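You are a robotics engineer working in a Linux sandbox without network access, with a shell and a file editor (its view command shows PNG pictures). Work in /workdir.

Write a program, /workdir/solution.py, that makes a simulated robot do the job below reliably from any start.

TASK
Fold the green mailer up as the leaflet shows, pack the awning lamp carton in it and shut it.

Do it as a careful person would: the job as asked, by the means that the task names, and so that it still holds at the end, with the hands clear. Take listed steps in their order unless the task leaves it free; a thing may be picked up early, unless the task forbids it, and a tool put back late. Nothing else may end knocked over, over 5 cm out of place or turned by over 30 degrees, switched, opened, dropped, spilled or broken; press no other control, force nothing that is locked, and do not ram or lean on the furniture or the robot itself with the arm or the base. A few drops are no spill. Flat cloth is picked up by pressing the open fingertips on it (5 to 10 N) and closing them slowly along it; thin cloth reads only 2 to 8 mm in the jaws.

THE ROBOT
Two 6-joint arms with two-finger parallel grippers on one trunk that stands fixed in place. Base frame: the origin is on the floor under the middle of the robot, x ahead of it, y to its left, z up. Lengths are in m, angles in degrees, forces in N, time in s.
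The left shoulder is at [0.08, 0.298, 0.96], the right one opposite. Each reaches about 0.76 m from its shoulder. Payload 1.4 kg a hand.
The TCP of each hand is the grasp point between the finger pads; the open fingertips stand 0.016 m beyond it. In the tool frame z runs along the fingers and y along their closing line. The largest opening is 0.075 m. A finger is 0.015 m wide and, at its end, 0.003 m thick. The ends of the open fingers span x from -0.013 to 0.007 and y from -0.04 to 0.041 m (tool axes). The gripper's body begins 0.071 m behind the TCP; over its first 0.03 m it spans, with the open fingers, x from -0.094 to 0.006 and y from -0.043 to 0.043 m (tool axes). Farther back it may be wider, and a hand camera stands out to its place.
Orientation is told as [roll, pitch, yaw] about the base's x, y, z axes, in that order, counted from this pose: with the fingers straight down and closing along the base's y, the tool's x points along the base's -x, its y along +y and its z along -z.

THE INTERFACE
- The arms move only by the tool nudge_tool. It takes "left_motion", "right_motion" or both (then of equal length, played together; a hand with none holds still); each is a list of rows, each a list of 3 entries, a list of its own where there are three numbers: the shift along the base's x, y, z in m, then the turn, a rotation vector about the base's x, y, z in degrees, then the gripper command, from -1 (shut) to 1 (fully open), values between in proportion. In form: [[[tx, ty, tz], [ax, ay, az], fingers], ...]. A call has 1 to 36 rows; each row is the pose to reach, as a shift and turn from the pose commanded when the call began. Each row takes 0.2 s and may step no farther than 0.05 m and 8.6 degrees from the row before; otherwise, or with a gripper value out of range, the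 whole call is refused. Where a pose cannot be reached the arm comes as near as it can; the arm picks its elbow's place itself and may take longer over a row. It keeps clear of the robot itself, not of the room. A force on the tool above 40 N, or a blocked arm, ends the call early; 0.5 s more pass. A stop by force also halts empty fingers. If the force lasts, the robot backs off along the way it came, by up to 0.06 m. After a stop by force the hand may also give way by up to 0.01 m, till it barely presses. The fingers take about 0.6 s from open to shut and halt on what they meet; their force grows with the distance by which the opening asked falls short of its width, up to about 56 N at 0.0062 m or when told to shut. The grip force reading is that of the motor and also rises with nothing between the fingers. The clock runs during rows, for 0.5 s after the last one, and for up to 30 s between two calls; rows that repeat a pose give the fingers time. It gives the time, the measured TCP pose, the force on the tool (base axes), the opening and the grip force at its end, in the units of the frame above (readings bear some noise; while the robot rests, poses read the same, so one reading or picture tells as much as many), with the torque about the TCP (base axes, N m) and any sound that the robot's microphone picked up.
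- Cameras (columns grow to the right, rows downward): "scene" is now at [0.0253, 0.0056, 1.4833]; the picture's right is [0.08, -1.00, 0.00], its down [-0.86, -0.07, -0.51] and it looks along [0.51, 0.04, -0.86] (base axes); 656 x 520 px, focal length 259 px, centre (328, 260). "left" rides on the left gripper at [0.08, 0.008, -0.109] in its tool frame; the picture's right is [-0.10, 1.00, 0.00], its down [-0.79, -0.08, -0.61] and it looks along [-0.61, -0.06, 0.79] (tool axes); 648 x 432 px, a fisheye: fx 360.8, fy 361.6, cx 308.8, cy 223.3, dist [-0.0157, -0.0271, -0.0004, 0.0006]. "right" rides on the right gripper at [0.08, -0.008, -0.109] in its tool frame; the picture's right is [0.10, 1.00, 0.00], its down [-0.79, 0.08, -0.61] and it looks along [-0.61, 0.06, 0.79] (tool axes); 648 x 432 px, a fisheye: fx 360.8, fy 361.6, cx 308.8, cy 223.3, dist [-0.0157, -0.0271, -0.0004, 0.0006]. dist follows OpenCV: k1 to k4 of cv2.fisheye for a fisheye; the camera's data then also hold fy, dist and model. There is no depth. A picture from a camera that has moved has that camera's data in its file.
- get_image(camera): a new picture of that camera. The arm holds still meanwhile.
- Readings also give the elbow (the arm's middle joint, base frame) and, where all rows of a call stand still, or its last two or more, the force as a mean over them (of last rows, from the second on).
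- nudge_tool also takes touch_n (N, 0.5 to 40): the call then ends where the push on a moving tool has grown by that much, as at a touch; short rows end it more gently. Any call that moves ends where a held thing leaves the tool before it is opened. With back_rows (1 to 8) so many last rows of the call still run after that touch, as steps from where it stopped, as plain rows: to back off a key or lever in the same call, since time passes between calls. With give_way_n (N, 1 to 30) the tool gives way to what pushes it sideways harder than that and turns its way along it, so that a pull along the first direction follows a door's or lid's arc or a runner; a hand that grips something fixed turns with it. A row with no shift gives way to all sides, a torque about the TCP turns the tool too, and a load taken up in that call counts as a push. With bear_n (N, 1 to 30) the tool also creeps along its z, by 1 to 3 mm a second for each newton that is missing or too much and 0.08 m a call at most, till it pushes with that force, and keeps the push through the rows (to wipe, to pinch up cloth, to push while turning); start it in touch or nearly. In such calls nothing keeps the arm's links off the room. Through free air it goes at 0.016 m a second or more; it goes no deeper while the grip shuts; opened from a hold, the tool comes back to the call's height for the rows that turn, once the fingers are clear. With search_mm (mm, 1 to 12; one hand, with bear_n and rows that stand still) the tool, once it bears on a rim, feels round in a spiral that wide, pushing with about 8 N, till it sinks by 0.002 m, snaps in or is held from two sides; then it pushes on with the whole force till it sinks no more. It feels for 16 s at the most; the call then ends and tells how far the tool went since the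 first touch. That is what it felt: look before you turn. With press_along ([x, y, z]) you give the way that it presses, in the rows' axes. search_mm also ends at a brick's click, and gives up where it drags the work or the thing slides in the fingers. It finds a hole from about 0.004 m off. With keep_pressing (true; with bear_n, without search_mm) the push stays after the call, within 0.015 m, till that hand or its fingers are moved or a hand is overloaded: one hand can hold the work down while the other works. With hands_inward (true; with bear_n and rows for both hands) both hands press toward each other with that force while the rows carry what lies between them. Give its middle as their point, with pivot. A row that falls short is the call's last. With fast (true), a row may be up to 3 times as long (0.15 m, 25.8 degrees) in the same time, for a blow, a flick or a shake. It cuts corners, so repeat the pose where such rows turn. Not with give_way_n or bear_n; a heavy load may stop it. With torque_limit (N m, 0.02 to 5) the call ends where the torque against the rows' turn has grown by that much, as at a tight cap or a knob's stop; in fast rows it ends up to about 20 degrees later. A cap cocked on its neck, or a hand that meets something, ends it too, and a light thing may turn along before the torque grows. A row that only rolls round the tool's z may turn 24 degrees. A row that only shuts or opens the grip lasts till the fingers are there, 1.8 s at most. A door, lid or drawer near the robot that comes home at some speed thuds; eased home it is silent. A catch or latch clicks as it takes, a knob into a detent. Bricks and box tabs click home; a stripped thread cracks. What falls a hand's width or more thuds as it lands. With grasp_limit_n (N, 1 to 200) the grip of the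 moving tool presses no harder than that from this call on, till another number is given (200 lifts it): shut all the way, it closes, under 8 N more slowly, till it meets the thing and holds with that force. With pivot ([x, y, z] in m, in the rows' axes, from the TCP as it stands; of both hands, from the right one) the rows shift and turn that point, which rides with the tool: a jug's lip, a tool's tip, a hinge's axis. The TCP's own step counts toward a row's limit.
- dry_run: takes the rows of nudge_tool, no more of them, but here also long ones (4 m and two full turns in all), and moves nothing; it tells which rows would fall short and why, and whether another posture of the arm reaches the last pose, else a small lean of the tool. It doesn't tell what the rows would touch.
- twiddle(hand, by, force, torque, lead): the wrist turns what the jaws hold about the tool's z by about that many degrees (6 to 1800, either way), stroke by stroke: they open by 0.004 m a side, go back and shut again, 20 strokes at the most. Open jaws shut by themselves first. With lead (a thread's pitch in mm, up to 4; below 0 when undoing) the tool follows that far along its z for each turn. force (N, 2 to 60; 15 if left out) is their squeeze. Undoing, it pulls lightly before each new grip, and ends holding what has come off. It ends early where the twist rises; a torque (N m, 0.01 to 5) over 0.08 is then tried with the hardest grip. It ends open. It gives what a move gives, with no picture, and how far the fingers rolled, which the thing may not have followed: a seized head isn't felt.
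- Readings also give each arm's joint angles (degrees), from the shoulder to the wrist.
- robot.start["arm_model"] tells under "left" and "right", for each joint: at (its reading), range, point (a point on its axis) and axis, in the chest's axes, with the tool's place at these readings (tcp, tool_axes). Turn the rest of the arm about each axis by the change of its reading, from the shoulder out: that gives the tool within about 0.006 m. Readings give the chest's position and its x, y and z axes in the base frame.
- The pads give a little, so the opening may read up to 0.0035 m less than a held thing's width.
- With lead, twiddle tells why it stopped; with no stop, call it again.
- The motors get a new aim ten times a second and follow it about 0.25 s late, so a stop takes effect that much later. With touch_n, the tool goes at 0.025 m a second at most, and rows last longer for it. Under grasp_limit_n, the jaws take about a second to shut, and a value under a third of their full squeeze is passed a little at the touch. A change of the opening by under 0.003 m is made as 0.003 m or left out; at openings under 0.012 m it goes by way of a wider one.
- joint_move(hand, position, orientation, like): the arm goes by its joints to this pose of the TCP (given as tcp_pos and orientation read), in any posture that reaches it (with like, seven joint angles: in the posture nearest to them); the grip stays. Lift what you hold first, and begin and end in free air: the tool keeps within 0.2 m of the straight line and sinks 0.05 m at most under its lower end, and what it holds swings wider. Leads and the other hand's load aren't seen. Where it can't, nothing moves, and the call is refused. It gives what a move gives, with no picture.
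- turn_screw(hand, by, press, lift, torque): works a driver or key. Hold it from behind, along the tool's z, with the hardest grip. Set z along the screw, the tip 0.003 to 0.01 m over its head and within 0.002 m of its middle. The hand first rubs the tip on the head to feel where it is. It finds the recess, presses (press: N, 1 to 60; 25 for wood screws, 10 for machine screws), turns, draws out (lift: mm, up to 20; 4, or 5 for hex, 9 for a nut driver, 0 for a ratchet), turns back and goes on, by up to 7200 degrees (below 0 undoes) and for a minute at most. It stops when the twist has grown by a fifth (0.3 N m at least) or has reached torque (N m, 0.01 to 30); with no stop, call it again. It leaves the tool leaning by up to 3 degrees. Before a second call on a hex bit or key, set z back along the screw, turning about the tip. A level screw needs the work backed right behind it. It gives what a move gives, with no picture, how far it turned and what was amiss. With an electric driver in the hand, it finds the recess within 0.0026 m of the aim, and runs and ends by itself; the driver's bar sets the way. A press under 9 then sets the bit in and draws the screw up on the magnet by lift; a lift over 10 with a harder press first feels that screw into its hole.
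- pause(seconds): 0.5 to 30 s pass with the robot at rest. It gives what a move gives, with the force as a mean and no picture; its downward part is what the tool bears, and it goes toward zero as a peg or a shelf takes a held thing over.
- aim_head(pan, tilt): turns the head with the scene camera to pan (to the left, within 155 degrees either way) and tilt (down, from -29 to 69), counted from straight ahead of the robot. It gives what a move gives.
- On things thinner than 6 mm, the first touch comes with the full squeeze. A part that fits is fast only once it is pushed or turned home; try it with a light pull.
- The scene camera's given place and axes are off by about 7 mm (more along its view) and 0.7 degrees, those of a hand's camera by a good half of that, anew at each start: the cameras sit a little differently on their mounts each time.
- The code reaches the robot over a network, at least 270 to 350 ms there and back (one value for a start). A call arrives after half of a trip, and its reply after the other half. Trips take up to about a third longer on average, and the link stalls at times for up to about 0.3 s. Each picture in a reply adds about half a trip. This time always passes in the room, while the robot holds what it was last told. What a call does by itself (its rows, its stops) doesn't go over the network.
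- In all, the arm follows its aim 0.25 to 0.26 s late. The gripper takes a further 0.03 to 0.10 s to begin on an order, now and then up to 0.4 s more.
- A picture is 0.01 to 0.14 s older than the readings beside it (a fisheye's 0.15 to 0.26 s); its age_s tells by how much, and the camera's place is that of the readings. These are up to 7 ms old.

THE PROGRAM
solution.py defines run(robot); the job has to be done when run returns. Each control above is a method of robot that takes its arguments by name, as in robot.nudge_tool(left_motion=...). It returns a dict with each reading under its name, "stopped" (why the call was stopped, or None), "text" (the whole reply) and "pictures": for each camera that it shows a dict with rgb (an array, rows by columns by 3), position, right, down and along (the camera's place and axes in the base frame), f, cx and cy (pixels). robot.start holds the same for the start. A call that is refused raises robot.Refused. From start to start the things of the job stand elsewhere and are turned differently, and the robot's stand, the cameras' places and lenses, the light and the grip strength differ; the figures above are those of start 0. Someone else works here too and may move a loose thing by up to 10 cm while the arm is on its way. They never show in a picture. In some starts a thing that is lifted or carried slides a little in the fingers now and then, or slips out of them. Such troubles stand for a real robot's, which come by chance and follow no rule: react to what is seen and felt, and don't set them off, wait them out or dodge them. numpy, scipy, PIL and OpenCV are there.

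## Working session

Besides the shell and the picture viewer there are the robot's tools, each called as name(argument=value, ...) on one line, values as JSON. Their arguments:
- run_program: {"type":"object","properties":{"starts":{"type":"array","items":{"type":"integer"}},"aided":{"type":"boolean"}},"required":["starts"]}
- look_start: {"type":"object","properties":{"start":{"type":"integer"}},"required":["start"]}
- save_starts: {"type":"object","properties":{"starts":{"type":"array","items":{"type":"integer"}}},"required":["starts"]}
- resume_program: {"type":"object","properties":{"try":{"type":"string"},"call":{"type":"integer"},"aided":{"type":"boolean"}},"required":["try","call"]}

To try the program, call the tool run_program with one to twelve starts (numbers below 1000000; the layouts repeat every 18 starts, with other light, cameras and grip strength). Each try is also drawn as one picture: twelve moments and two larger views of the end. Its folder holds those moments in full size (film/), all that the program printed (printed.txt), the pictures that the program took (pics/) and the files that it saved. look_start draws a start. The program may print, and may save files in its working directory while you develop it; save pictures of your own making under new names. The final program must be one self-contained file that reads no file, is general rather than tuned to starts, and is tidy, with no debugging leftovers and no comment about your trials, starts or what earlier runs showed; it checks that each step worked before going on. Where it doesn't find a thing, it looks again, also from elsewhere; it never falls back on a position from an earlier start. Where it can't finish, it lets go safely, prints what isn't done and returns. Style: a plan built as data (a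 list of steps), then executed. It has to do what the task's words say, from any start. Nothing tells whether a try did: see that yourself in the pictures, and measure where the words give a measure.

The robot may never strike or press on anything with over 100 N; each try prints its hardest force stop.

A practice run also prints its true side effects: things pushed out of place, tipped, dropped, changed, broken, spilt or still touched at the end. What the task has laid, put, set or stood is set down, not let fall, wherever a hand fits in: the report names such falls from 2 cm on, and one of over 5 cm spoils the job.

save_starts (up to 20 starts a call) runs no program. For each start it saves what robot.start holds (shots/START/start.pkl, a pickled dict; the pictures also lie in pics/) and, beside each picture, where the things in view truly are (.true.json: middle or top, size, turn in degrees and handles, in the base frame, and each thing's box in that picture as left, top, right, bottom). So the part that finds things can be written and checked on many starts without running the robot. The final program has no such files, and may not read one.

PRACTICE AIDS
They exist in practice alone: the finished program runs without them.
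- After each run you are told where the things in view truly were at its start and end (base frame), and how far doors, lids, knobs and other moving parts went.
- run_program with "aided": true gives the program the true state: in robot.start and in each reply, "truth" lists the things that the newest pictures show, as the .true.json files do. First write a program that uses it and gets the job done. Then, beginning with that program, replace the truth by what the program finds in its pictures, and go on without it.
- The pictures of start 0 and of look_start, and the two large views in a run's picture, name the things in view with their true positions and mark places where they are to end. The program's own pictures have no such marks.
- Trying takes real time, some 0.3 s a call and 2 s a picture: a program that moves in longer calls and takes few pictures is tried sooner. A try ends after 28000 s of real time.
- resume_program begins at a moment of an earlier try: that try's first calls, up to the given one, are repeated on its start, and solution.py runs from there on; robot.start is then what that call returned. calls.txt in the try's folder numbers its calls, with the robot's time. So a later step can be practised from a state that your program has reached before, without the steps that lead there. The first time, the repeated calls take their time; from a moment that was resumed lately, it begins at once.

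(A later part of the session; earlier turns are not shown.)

View /workdir/out/m.png

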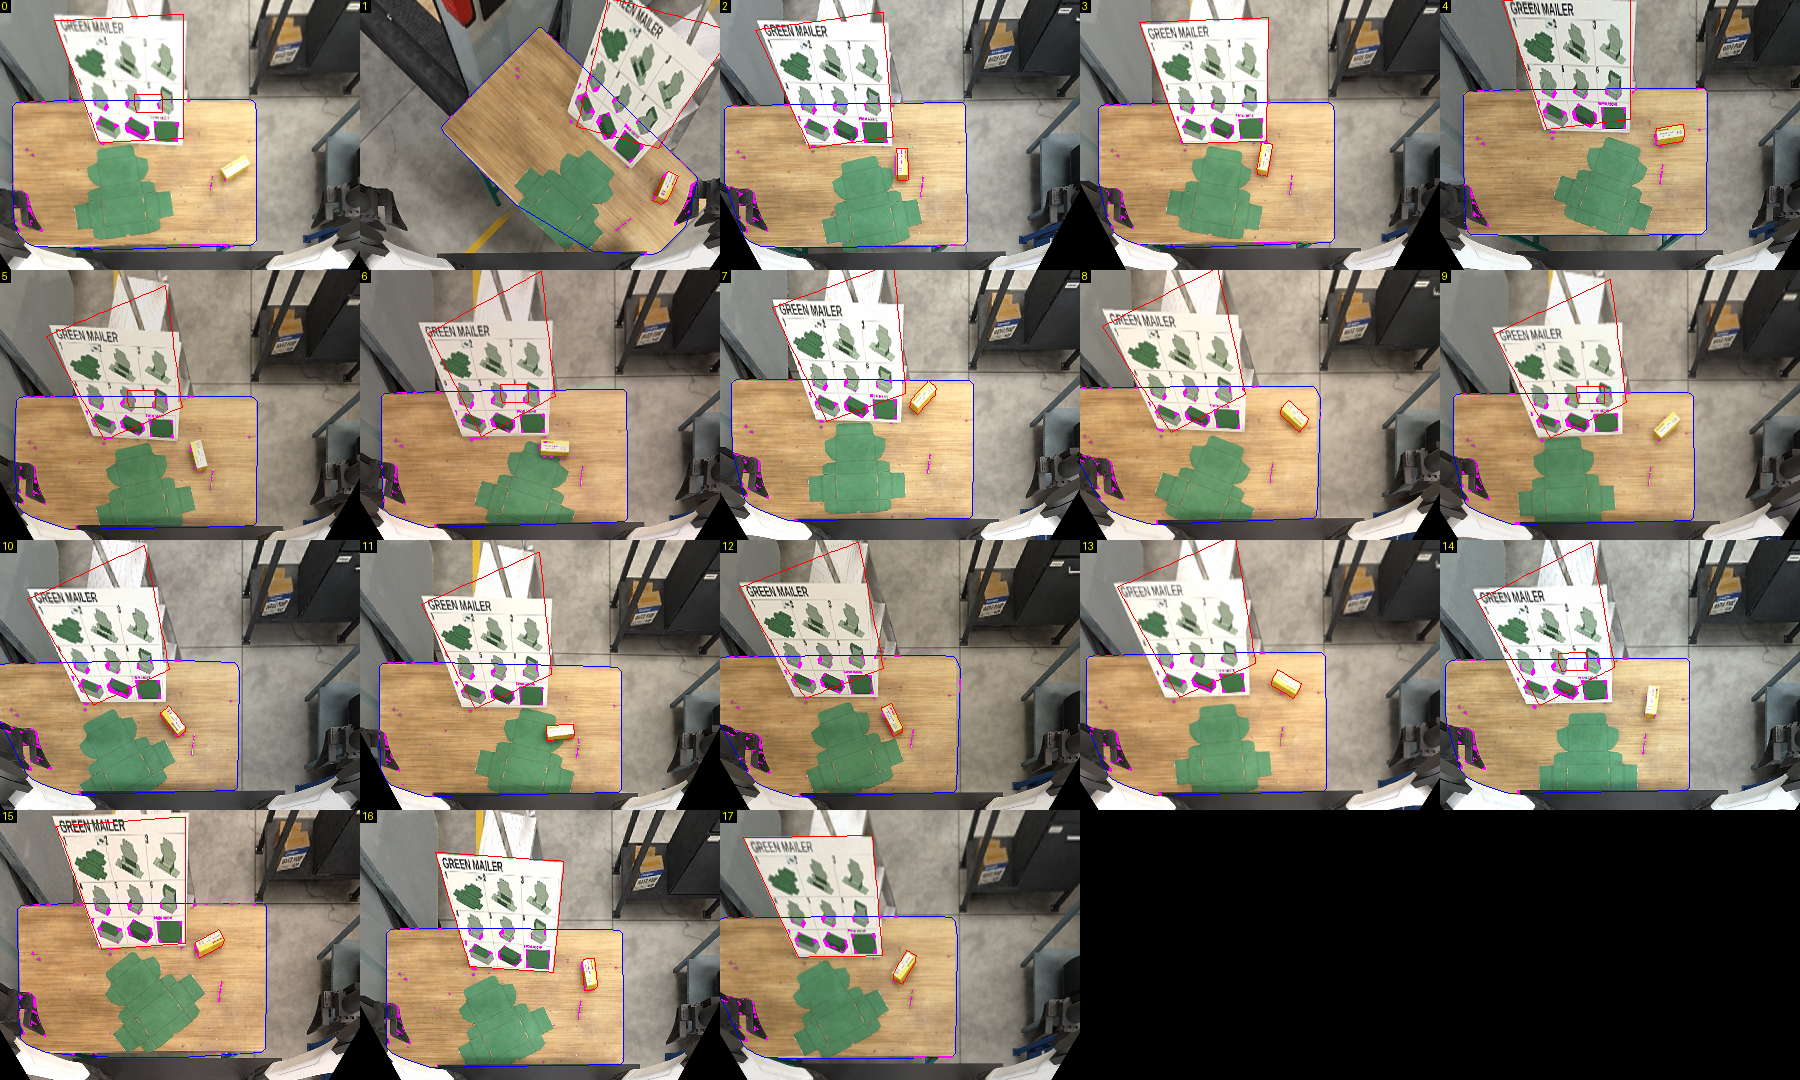

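```bash
cd /workdir; ls; wc -l src/*.py exp/*.py
```

```text
exp
old
out
pics
runs
shots
sim
solution.py
src
start0
tools
    38 src/body.py
    35 src/cam.py
   128 src/fit.py
   133 src/kin.py
   127 src/model.py
   139 src/motion.py
    48 src/mount.py
   123 src/sight.py
    10 src/table.py
    33 exp/basic.py
    34 exp/e1.py
    27 exp/e2.py
    31 exp/e3.py
    33 exp/e4.py
    48 exp/e5.py
    39 exp/e6.py
    61 exp/e7.py
    44 exp/e8.py
    31 exp/e9.py
   261 exp/end.py
     1 exp/fs.py
   113 exp/hands.py
    84 exp/job.py
    25 exp/m1.py
    21 exp/m1p.py
    25 exp/m2.py
    27 exp/m3.py
    27 exp/m4.py
    27 exp/m5.py
    31 exp/m6.py
    10 exp/m7.py
     4 exp/r1.py
    22 exp/raise_side.py
     1 exp/state119.py
   680 exp/steps.py
   425 exp/steps_c10a.py
   509 exp/steps_c12.py
   482 exp/steps_c13.py
   421 exp/steps_c8.py
   482 exp/steps_old6.py
     6 exp/survey.py
    21 exp/x1.py
    10 exp/x2.py
     7 exp/x3.py
    15 exp/x4.py
    14 exp/x5.py
    20 exp/x6.py
     5 exp/x7.py
    10 exp/z1.py
    37 exp/z2.py
  4985 total
```

```bash
cd /workdir; cat src/model.py src/cam.py
```

```text
# The mailer's frame: origin on the table under the middle of its floor, u to the right, v toward the lid, z up.
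TABLE, CARD = 0.74, 0.003
HALF_U, HALF_V, WALL = 0.1083, 0.0665, 0.063
EAR_U, WING_U, TOP_U, INNER_U, END_U = 0.105, 0.0965, 0.1713, 0.1782, 0.2392
LID_V, FLAP_V, END_V = 0.1294, 0.2591, 0.3153


def both_halves(points):
    return points + [(-u, v) for u, v in points[::-1]]


def make_panels():
    """name: (parent, point on the crease, direction of the crease, outline in the flat blank)"""
    panels = {
        "floor": (None, (0, 0), (1, 0), both_halves([(HALF_U, -HALF_V), (HALF_U, HALF_V)])),
        "front": ("floor", (0, -HALF_V), (-1, 0), both_halves(
            [(0.003, -0.119), (0.008, -0.1225), (0.0108, -LID_V), (EAR_U, -LID_V), (EAR_U, -HALF_V)])),
        "back": ("floor", (0, HALF_V), (1, 0), both_halves([(EAR_U, HALF_V), (EAR_U, LID_V)])),
        "lid": ("back", (0, LID_V), (1, 0), both_halves([(WING_U, LID_V), (WING_U, FLAP_V)])),
        "flap": ("lid", (0, FLAP_V), (1, 0), both_halves(
            [(0.0925, FLAP_V), (0.0918, 0.299), (0.0888, 0.3065), (0.083, 0.3122), (0.075, END_V)])),
    }
    ear = [(EAR_U, 0.0695), (0.162, 0.0695), (0.1674, 0.0745), (0.1674, 0.1118), (0.145, 0.1243), (EAR_U, 0.1272)]
    wing = [(WING_U, 0.133), (0.106, 0.1343), (0.1175, 0.1408), (0.131, 0.155), (0.141, 0.170), (0.1507, 0.188),
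            (0.1507, 0.233), (WING_U, 0.2527)]
    for side, s in MIRROR.items():
        def add(name, parent, crease, outline):
            panels[f"{side} {name}"] = (parent, (s * crease, 0), (0, -s), [(s * u, v) for u, v in outline])
        add("front ear", "front", EAR_U, [(u, -v) for u, v in ear])
        add("back ear", "back", EAR_U, ear)
        add("outer", "floor", HALF_U, [(HALF_U, -HALF_V), (TOP_U, -HALF_V), (TOP_U, HALF_V), (HALF_U, HALF_V)])
        add("top", f"{side} outer", TOP_U, [(TOP_U, -0.0635), (INNER_U, -0.0635), (INNER_U, 0.0635), (TOP_U, 0.0635)])
        add("inner", f"{side} top", INNER_U, [(INNER_U, -0.0632), (END_U, -0.0602), (END_U, 0.0602), (INNER_U, 0.0632)])
        add("wing", "lid", WING_U, wing)
    return panels


PANELS = make_panels()


def fold(angles):
    """Where each panel of the flat blank gets to, for crease angles in degrees."""
    placed = {"floor": np.eye(4)}
    for name, (parent, point, axis, _) in PANELS.items():
        if parent:
            R, pivot = turn(vec(*axis, 0) * np.radians(angles.get(name, 0.0))), vec(*point, CARD / 2)
            placed[name] = placed[parent] @ pose(R, pivot - R @ pivot)
    return placed


def crease(name, angles={}):
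    """A panel's crease in the mailer's frame: a point on it, and its direction."""
    parent, point, axis, _ = PANELS[name]
    M = fold(angles)[parent]
    return apply(M, vec(*point, CARD / 2)), M[:3, :3] @ vec(*axis, 0)


def lineage(name):
    return [name, *lineage(PANELS[name][0])] if name else []


def place_at(x, y, yaw):
    """A pose on the table."""
    return pose(rz(np.radians(yaw)), (x, y, TABLE))


def bearing(T):
    return np.degrees(np.arctan2(T[1, 0], T[0, 0]))


class Shape:
    """Flat faces of one thickness, each given by its outline in its own frame.
    Points are strung along the outlines, each with its face, its outward direction and whether the edge is a cut one."""

    def __init__(self, outlines, thickness=0.0):
        self.names, self.thickness, self.rings, self.planes = list(outlines), thickness, {}, {}
        points, outward, face = [], [], []
        for k, (name, outline) in enumerate(outlines.items()):
            corners, ring = np.array(outline, float), []
            sense = np.sign(cv2.contourArea(np.float32(corners), True))
            for a, b in zip(corners, np.roll(corners, -1, 0)):
                n, d = max(1, round(np.linalg.norm(b - a) / 0.005)), unit(b - a)
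                points += [(*(a + (b - a) * (i + 0.5) / n), thickness / 2) for i in range(n)]
                ring += [(*(a + (b - a) * i / n), thickness / 2) for i in range(0, n, 3)]
                outward += [sense * vec(d[1], -d[0], 0)] * n
                face += [k] * n
            hull = cv2.convexHull(np.float32(corners))[:, 0].astype(float)
            normals = np.array([unit((d[1], -d[0])) for d in np.roll(hull, -1, 0) - hull])
            self.rings[name], self.planes[name] = np.array(ring), (normals, np.sum(normals * hull, 1))
        self.points, self.outward, self.face = np.array(points), np.array(outward), np.array(face)
        self.cut = np.all([self.beside(name, self.points + 0.001 * self.outward) > 0 for name in outlines], 0) & (thickness > 0)

    def beside(self, name, points):
        """How far outside a face's outline points in its own frame lie; below 0 on the face."""
        normals, offsets = self.planes[name]
        return (points[:, :2] @ normals.T - offsets).max(1)

    def clearance(self, placed, points):
        """How far points lie from the nearest face."""
        local = {name: apply(inverse(M), points) for name, M in placed.items()}
        return np.min([np.hypot(np.maximum(self.beside(name, p), 0), p[:, 2] - self.thickness / 2)
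                       for name, p in local.items()], 0) - self.thickness / 2


def rectangle(x, y):
    return [(-x / 2, -y / 2), (x / 2, -y / 2), (x / 2, y / 2), (-x / 2, y / 2)]


def box_clearance(T, size, points):
    """How far points lie from a block of that size about a pose."""
    outside = np.abs(apply(inverse(T), points)) - np.asarray(size) / 2
    return np.linalg.norm(np.maximum(outside, 0), axis=1) + np.minimum(outside.max(1), 0)


def carried(T, placed):
    return {name: T @ M for name, M in placed.items()}


CARTON_SIZE = vec(0.13, 0.052, 0.032)
CARTON_FACES = {(k, s): pose(np.roll(np.eye(3), -k - 1, 1), s * np.eye(3)[k] * CARTON_SIZE / 2) for k in range(3) for s in (-1, 1)}
LEAFLET_FACES = {"board": pose(rx(np.radians(60))) @ pose(p=(0, 0.15, 0))}
MAILER = Shape({name: panel[3] for name, panel in PANELS.items()}, CARD)
CARTON = Shape({(k, s): rectangle(*np.roll(CARTON_SIZE, -k - 1)[:2]) for k, s in CARTON_FACES})
LEAFLET = Shape({"board": rectangle(0.42, 0.3)})
CREASES = MAILER.names[1:]


class View:
    """A picture with its lens. `read` is the camera's pose as the robot tells it, `T` as it is believed to be."""

    def __init__(self, picture):
        self.rgb = np.asarray(picture["rgb"])
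        axes = np.column_stack([picture["right"], picture["down"], picture["along"]])
        self.T = self.read = pose(Rotation.from_matrix(axes).as_matrix(), picture["position"])
        self.colours = Colours(self.rgb)
        self.focal = vec(picture["f"], picture.get("fy", picture["f"]))
        self.centre = vec(picture["cx"], picture["cy"])
        self.dist = np.asarray(picture["dist"]) if picture.get("model") == "fisheye" else None

    def bend(self, angle):
        a2 = angle * angle
        return angle * (1 + a2 * (self.dist[0] + a2 * (self.dist[1] + a2 * (self.dist[2] + a2 * self.dist[3]))))

    def pixels(self, points):
        """Pixels of points that are given in the camera's own frame."""
        if self.dist is None:
            return points[..., :2] / np.maximum(points[..., 2:], 1e-3) * self.focal + self.centre
        r = np.maximum(np.linalg.norm(points[..., :2], axis=-1, keepdims=True), 1e-9)
        angle = np.minimum(np.arctan2(r, points[..., 2:]), 1.45)
        return points[..., :2] / r * self.bend(angle) * self.focal + self.centre

    def project(self, points):
        return self.pixels(apply(inverse(self.T), points))


def sample(image, pixels):
    """An image's values at pixels; 0 outside it."""
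    flat = pixels.reshape(-1, 2).astype(np.float32)
    rows = np.pad(flat, ((0, 256 - len(flat) % 256), (0, 0))).reshape(-1, 256, 2)
    return cv2.remap(image, rows[..., 0], rows[..., 1], cv2.INTER_LINEAR, borderValue=0).ravel()[:len(flat)].reshape(pixels.shape[:-1])
```

```bash
cd /workdir; cat src/sight.py src/table.py; cat /tmp/t1.py; cat /tmp/t2.py; cat tools/looks.py
```

```text
class Colours:
    """What each pixel of a picture shows. For each shape: `evidence` for or against it and, where its edges are
    measured, the pixels that are surely `inside` and `outside` and a `tint` that falls across the edge."""

    def __init__(self, rgb):
        r, g, b = cv2.split(cv2.GaussianBlur(rgb.astype(np.float32), (0, 0), 0.7))
        over_red, over_blue = (g - r) / (g + r + 12), (g - b) / (g + b + 12)
        green = (over_red > 0.09) & (over_blue > 0.05) & (over_blue > 0.3 * over_red) & (g > 22)
        yellow = (over_blue > 0.2 - 2 * np.minimum(over_red, -0.02)) & (over_red < 0.04) & (r > 70)
        wood = (over_red < -0.025) & (over_blue > 0.07) & (r > 70) & ~yellow
        paper = (np.abs(over_red) < 0.06) & (over_blue < 0.07) & (g > 0.75 * np.percentile(g, 98))
        clear = wood | (over_red < 0.06) & (g > 100) & ~yellow
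        green, yellow, wood, paper, clear = map(np.float32, (green, yellow, wood, paper, clear))
        self.wood, self.light = wood, g
        self.evidence = {MAILER: green - 0.7 * wood - 0.3 * clear, CARTON: yellow + 0.3 * paper - 0.5 * (wood + green), LEAFLET: paper - wood}
        self.edges = {MAILER: (green, clear, g - r), CARTON: (yellow, wood + green, g - 1.4 * b)}


def fill(size, outlines):
    mask = np.zeros(size, np.uint8)
    for outline in outlines:
        cv2.fillPoly(mask, [np.round(np.clip(outline, -3000, 3000) * 8).astype(np.int32)], 1, shift=3)
    return mask.astype(np.float32)


def silhouette(view, shape, placed):
    """Mask of a shape in a picture; its faces are placed in the base frame."""
    rings = [apply(inverse(view.T) @ M, shape.rings[name]) for name, M in placed.items()]
    return fill(view.rgb.shape[:2], [view.pixels(ring) for ring in rings if ring[:, 2].max() > 0])


CELL, MAP_CORNER, MAP_SIZE = 0.005, vec(-0.1, -1.0), (320, 400)
MAP_POINTS = np.dstack([*(np.indices(MAP_SIZE) * CELL + MAP_CORNER[:, None, None]), np.full(MAP_SIZE, TABLE)])


def cells(points):
    """Column and row of points in a map of the table."""
    return (points[..., 1::-1] - MAP_CORNER[::-1]) / CELL


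def table_map(view, image):
    return sample(image, view.pixels(apply(inverse(view.T), MAP_POINTS)))


def shadow(eye, shape, placed):
    """What a shape hides of the table's map from an eye."""
    rings = [apply(M, shape.rings[name]) - eye for name, M in placed.items()]
    return fill(MAP_SIZE, [cells(eye + ring * (TABLE - eye[2]) / ring[:, 2:]) for ring in rings])


def grown(mask, distance):
    return np.float32(cv2.distanceTransform(np.uint8(mask < 0.5), cv2.DIST_L2, 3) * CELL <= distance)


def locate(view, shape, faces, guess, turns, region=1.0):
    """Where on the table a shape fits the picture best, turned from a guess by one of some angles; and the share of it that shows."""
    evidence = table_map(view, view.colours.evidence[shape])
    spectrum, best = np.fft.rfft2(np.minimum(evidence, region)), (-np.inf,)
    for angle in turns:
        T = guess @ pose(rz(np.radians(angle)))
        inside = shadow(view.T[:3, 3], shape, carried(T, faces))
        score = np.fft.irfft2(spectrum * np.fft.rfft2(1.5 * inside - 0.5 * grown(inside, 0.015)).conj(), MAP_SIZE)
        shift = np.array(np.unravel_index(score.argmax(), MAP_SIZE))
        if score.max() > best[0]:
            best = score.max(), T, shift, np.roll(inside, shift, (0, 1))
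    _, T, shift, inside = best
    found = (cells(T[:3, 3])[::-1] + shift) % MAP_SIZE * CELL + MAP_CORNER
    return pose(T[:3, :3], (*found, T[2, 3])), np.mean(evidence[inside > 0] > 0)


def search(view, shape, faces, guess, span, region=1.0):
    """Locates a shape coarsely, within a span of turns either way, and then finely, as it is seen from its new place."""
    for turns in (np.arange(-span, span, 6), np.arange(-30, 31, 5), np.arange(-8, 9, 2), (-1, 0, 1)):
        guess, share = locate(view, shape, faces, guess, turns, region)
    return guess, share


def rim_points(view, shape, placed, cuts):
    """The points of a shape's rims that lie on its silhouette or, with `cuts`, on a cut edge in plain view.
    Gives their faces, their places, their pixels and the outward direction in the picture."""
    frames = np.array([placed[name] for name in shape.names])[shape.face]
    points = np.einsum("nij,nj->ni", frames[:, :3, :3], shape.points) + frames[:, :3, 3]
    outward, up = np.einsum("nij,nj->ni", frames[:, :3, :3], shape.outward), frames[:, :3, 2]
    sight = view.T[:3, 3] - points
    facing = np.sum(sight * outward, 1) > 0
    side = np.sign(np.sum(sight * up, 1)) * np.where(facing & ~(shape.cut & NEAR), -1, 1)
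    points = points + side[:, None] * up * shape.thickness / 2
    at = view.project(points)
    along = view.project(points + 0.001 * np.cross(outward, up)) - at
    length = np.linalg.norm(along, axis=1)
    normal = along[:, ::-1] * (1, -1) / (length[:, None] + 1e-9)
    normal *= np.sign(np.sum(normal * (view.project(points + 0.001 * outward) - at), 1))[:, None]
    mask = silhouette(view, shape, placed)
    seen = np.all([sample(mask, at + distance * normal) < 0.3 for distance in (2.5, 4.5, 7)], 0)
    if cuts:
        plain = shape.cut & facing & (np.sum(normal * (view.project(points - side[:, None] * up * shape.thickness) - at), 1) > 3)
        for name, M in placed.items():
            eye, local = (apply(inverse(M), p) - (0, 0, shape.thickness / 2) for p in (view.T[:3, 3], points))
            behind = local[:, 2] * np.sign(eye[2]) < -shape.thickness
            plain[behind] &= shape.beside(name, eye + (local[behind] - eye) * eye[2] / (eye[2] - local[behind, 2:])) > 0.002
        seen |= plain
    seen &= (-sight @ view.T[:3, 2] > 0.25 * np.linalg.norm(sight, axis=1)) & (length > 0.1)
    seen &= np.all((at > 3) & (at < np.array(mask.shape[::-1]) - 4), 1)
    return shape.face[seen], points[seen], at[seen], normal[seen]


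NEAR = True


def find_edges(images, at, normal, reach):
    """How far along each normal a shape really ends against its background; NaN where that is not seen."""
    steps = np.arange(-reach - 4, reach + 4.5, 1.0)
    inside, outside, tint = (sample(image, at[:, None] + steps[:, None] * normal[:, None]) for image in images)
    fall = tint[:, 3:-5] - tint[:, 5:-3]
    padded = np.pad(fall, ((0, 0), (1, 1)), mode="edge")
    valid = (inside[:, 1:-7] > 0.5) & (outside[:, 6:-2] + outside[:, 7:-1] + outside[:, 8:] > 1.5)
    valid &= (fall >= padded[:, :-2]) & (fall >= padded[:, 2:]) & (fall > 6)
    k = np.where(valid, np.minimum(fall, 25) - np.abs(steps[4:-4]) * 12 / reach, -1e3).argmax(1)
    a, b, c = (padded[np.arange(len(at)), k + i] for i in range(3))
    offset = steps[4:-4][k] + np.clip(0.5 * (a - c) / np.minimum(a - 2 * b + c, -1e-3), -0.5, 0.5)
    return np.where(valid.any(1), offset, np.nan)


class Table:
    """A map of the table from a picture: where its top is, and how far each place lies from other things on it."""

    def __init__(self, view):
        self.view, self.wood = view, table_map(view, view.colours.wood) > 0.5
        labels, _ = ndimage.label(ndimage.binary_opening(self.wood, iterations=3))
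        patches = 1 + np.flatnonzero(np.bincount(labels.ravel())[1:] > 0.25 * np.bincount(labels.ravel())[1:].max())
        self.top = fill(MAP_SIZE, [cv2.convexHull(np.argwhere(np.isin(labels, patches))[:, ::-1])[:, 0]])
import pickle,glob,sys,json
for f in ['kin','cam','model','body','sight']: exec(open(f'/workdir/src/{f}.py').read())
def surveys():
    for d in sorted(glob.glob('/workdir/runs/03[67]_*'),key=lambda d:int(d.split('start')[1])):
        L=pickle.load(open(d+'/log.pkl','rb'))['log']; P={}; T={}
        for e in L: P.update(e['r'].get('pictures') or {}); T.update({t['name']:t for t in e['r'].get('truth') or []})
        yield int(d.split('start')[1])%18,P,T,L
if __name__=='__main__':
  for k,P,T,L in surveys():
    t=time.time(); V=View(P['scene']); out=[]
    for name,shape,faces,z,span in (('green mailer',MAILER,fold({}),0,180),('awning lamp carton',CARTON,CARTON_FACES,.016,90),('mailer leaflet',LEAFLET,LEAFLET_FACES,0,90)):
        G,share=search(V,shape,faces,place_at(.5,0,-90)@pose(p=(0,0,z)),span)
        c=G[:3,3] if shape is not LEAFLET else (G@faces['board'])[:3,3]
        out.append(f"{name[-6:]} {share:.2f} "+(f"d={((c-T[name]['centre'])[:2]*1e3).round()} a={(bearing(G)-T[name]['yaw']+90)%180-90:.0f}" if name in T else '')+(f" {G[:2,3].round(3)} {bearing(G):.0f}" if shape is LEAFLET else ''))
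    print(k,' | '.join(out),f'{time.time()-t:.1f}s')
exec(open('/tmp/t1.py').read().split("if __name__")[0]); exec(open('/workdir/src/table.py').read())
sys.path.insert(0,'/workdir/tools'); from mont import montage
ims=[]
for k,P,T,L in surveys():
    V=View(P['scene']); tb=Table(V); out=[]; im=np.dstack([table_map(V,V.rgb[...,c].astype(np.float32)) for c in range(3)]).astype(np.uint8).copy()
    def outline(m,c): cv2.drawContours(im,cv2.findContours(np.uint8(m>0.5),cv2.RETR_LIST,cv2.CHAIN_APPROX_NONE)[0],-1,c,1)
    outline(tb.top,(0,0,255))
    for name,shape,faces,z,span in (('awning lamp carton',CARTON,CARTON_FACES,.016,90),('mailer leaflet',LEAFLET,LEAFLET_FACES,0,90)):
        G,share=search(V,shape,faces,place_at(.6,0,-90)@pose(p=(0,0,z)),span,2*grown(tb.top,.03)-1 if shape is CARTON else 1)
        c=G[:3,3] if shape is not LEAFLET else (G@faces['board'])[:3,3]; outline(shadow(V.T[:3,3],shape,carried(G,faces)),(255,0,0))
        out.append(f"{name[-6:]} {share:.2f} "+(f"d={((c-T[name]['centre'])[:2]*1e3).round()} a={(bearing(G)-T[name]['yaw']+90)%180-90:.0f}" if name in T else '')+(f" {G[:2,3].round(3)} {bearing(G):.0f}" if shape is LEAFLET else ''))
    L_=V.colours.light; dark=(cv2.medianBlur(np.uint8(L_),11).astype(np.float32)-L_)/(L_+10)
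    im[(table_map(V,dark)>0.2)&(tb.top>0)]=(255,0,255)
    print(k,' | '.join(out)); ims.append(np.ascontiguousarray(im[::-1,::-1][10:280,20:380]))
montage(ims,'/workdir/out/m.png',cols=5,labels=[str(i) for i in range(18)])
import pickle,sys,numpy as np
sys.path.insert(0,'/workdir/tools')
def looks(run):
    """groups of consecutive picture calls that include a hand picture"""
    L=pickle.load(open(f'/workdir/runs/{run}/log.pkl','rb'))['log']; out=[]; cur={}; last=None
    for e in L:
        p=e['r'].get('pictures') or {}
        if p and 'left_opening' not in e['r']: cur.update(p); own=list(p)[0]; E=e
        else:
            if len(cur)>1 or (cur and 'scene' not in cur): out.append(dict(pics=cur,own=own,e=E,reply=last))
            cur={}
            if 'left_opening' in e['r']: last=e['r']
    return out
if __name__=='__main__':
    from mont import montage
    import cv2
    K=[k for r in sys.argv[2:] for k in looks(r)]
    print(len(K))
    montage([cv2.resize(np.asarray(k['pics'][k['own'] if sys.argv[1]=='own' else 'scene']['rgb']),(324,216),interpolation=cv2.INTER_AREA) if sys.argv[1]=='own' else cv2.resize(np.asarray(k['pics']['scene']['rgb'])[110:330,220:460],(300,275)) for k in K],'/workdir/out/m.png',cols=6,labels=[f"{k['e']['call']} {k['own']}" for k in K])
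```

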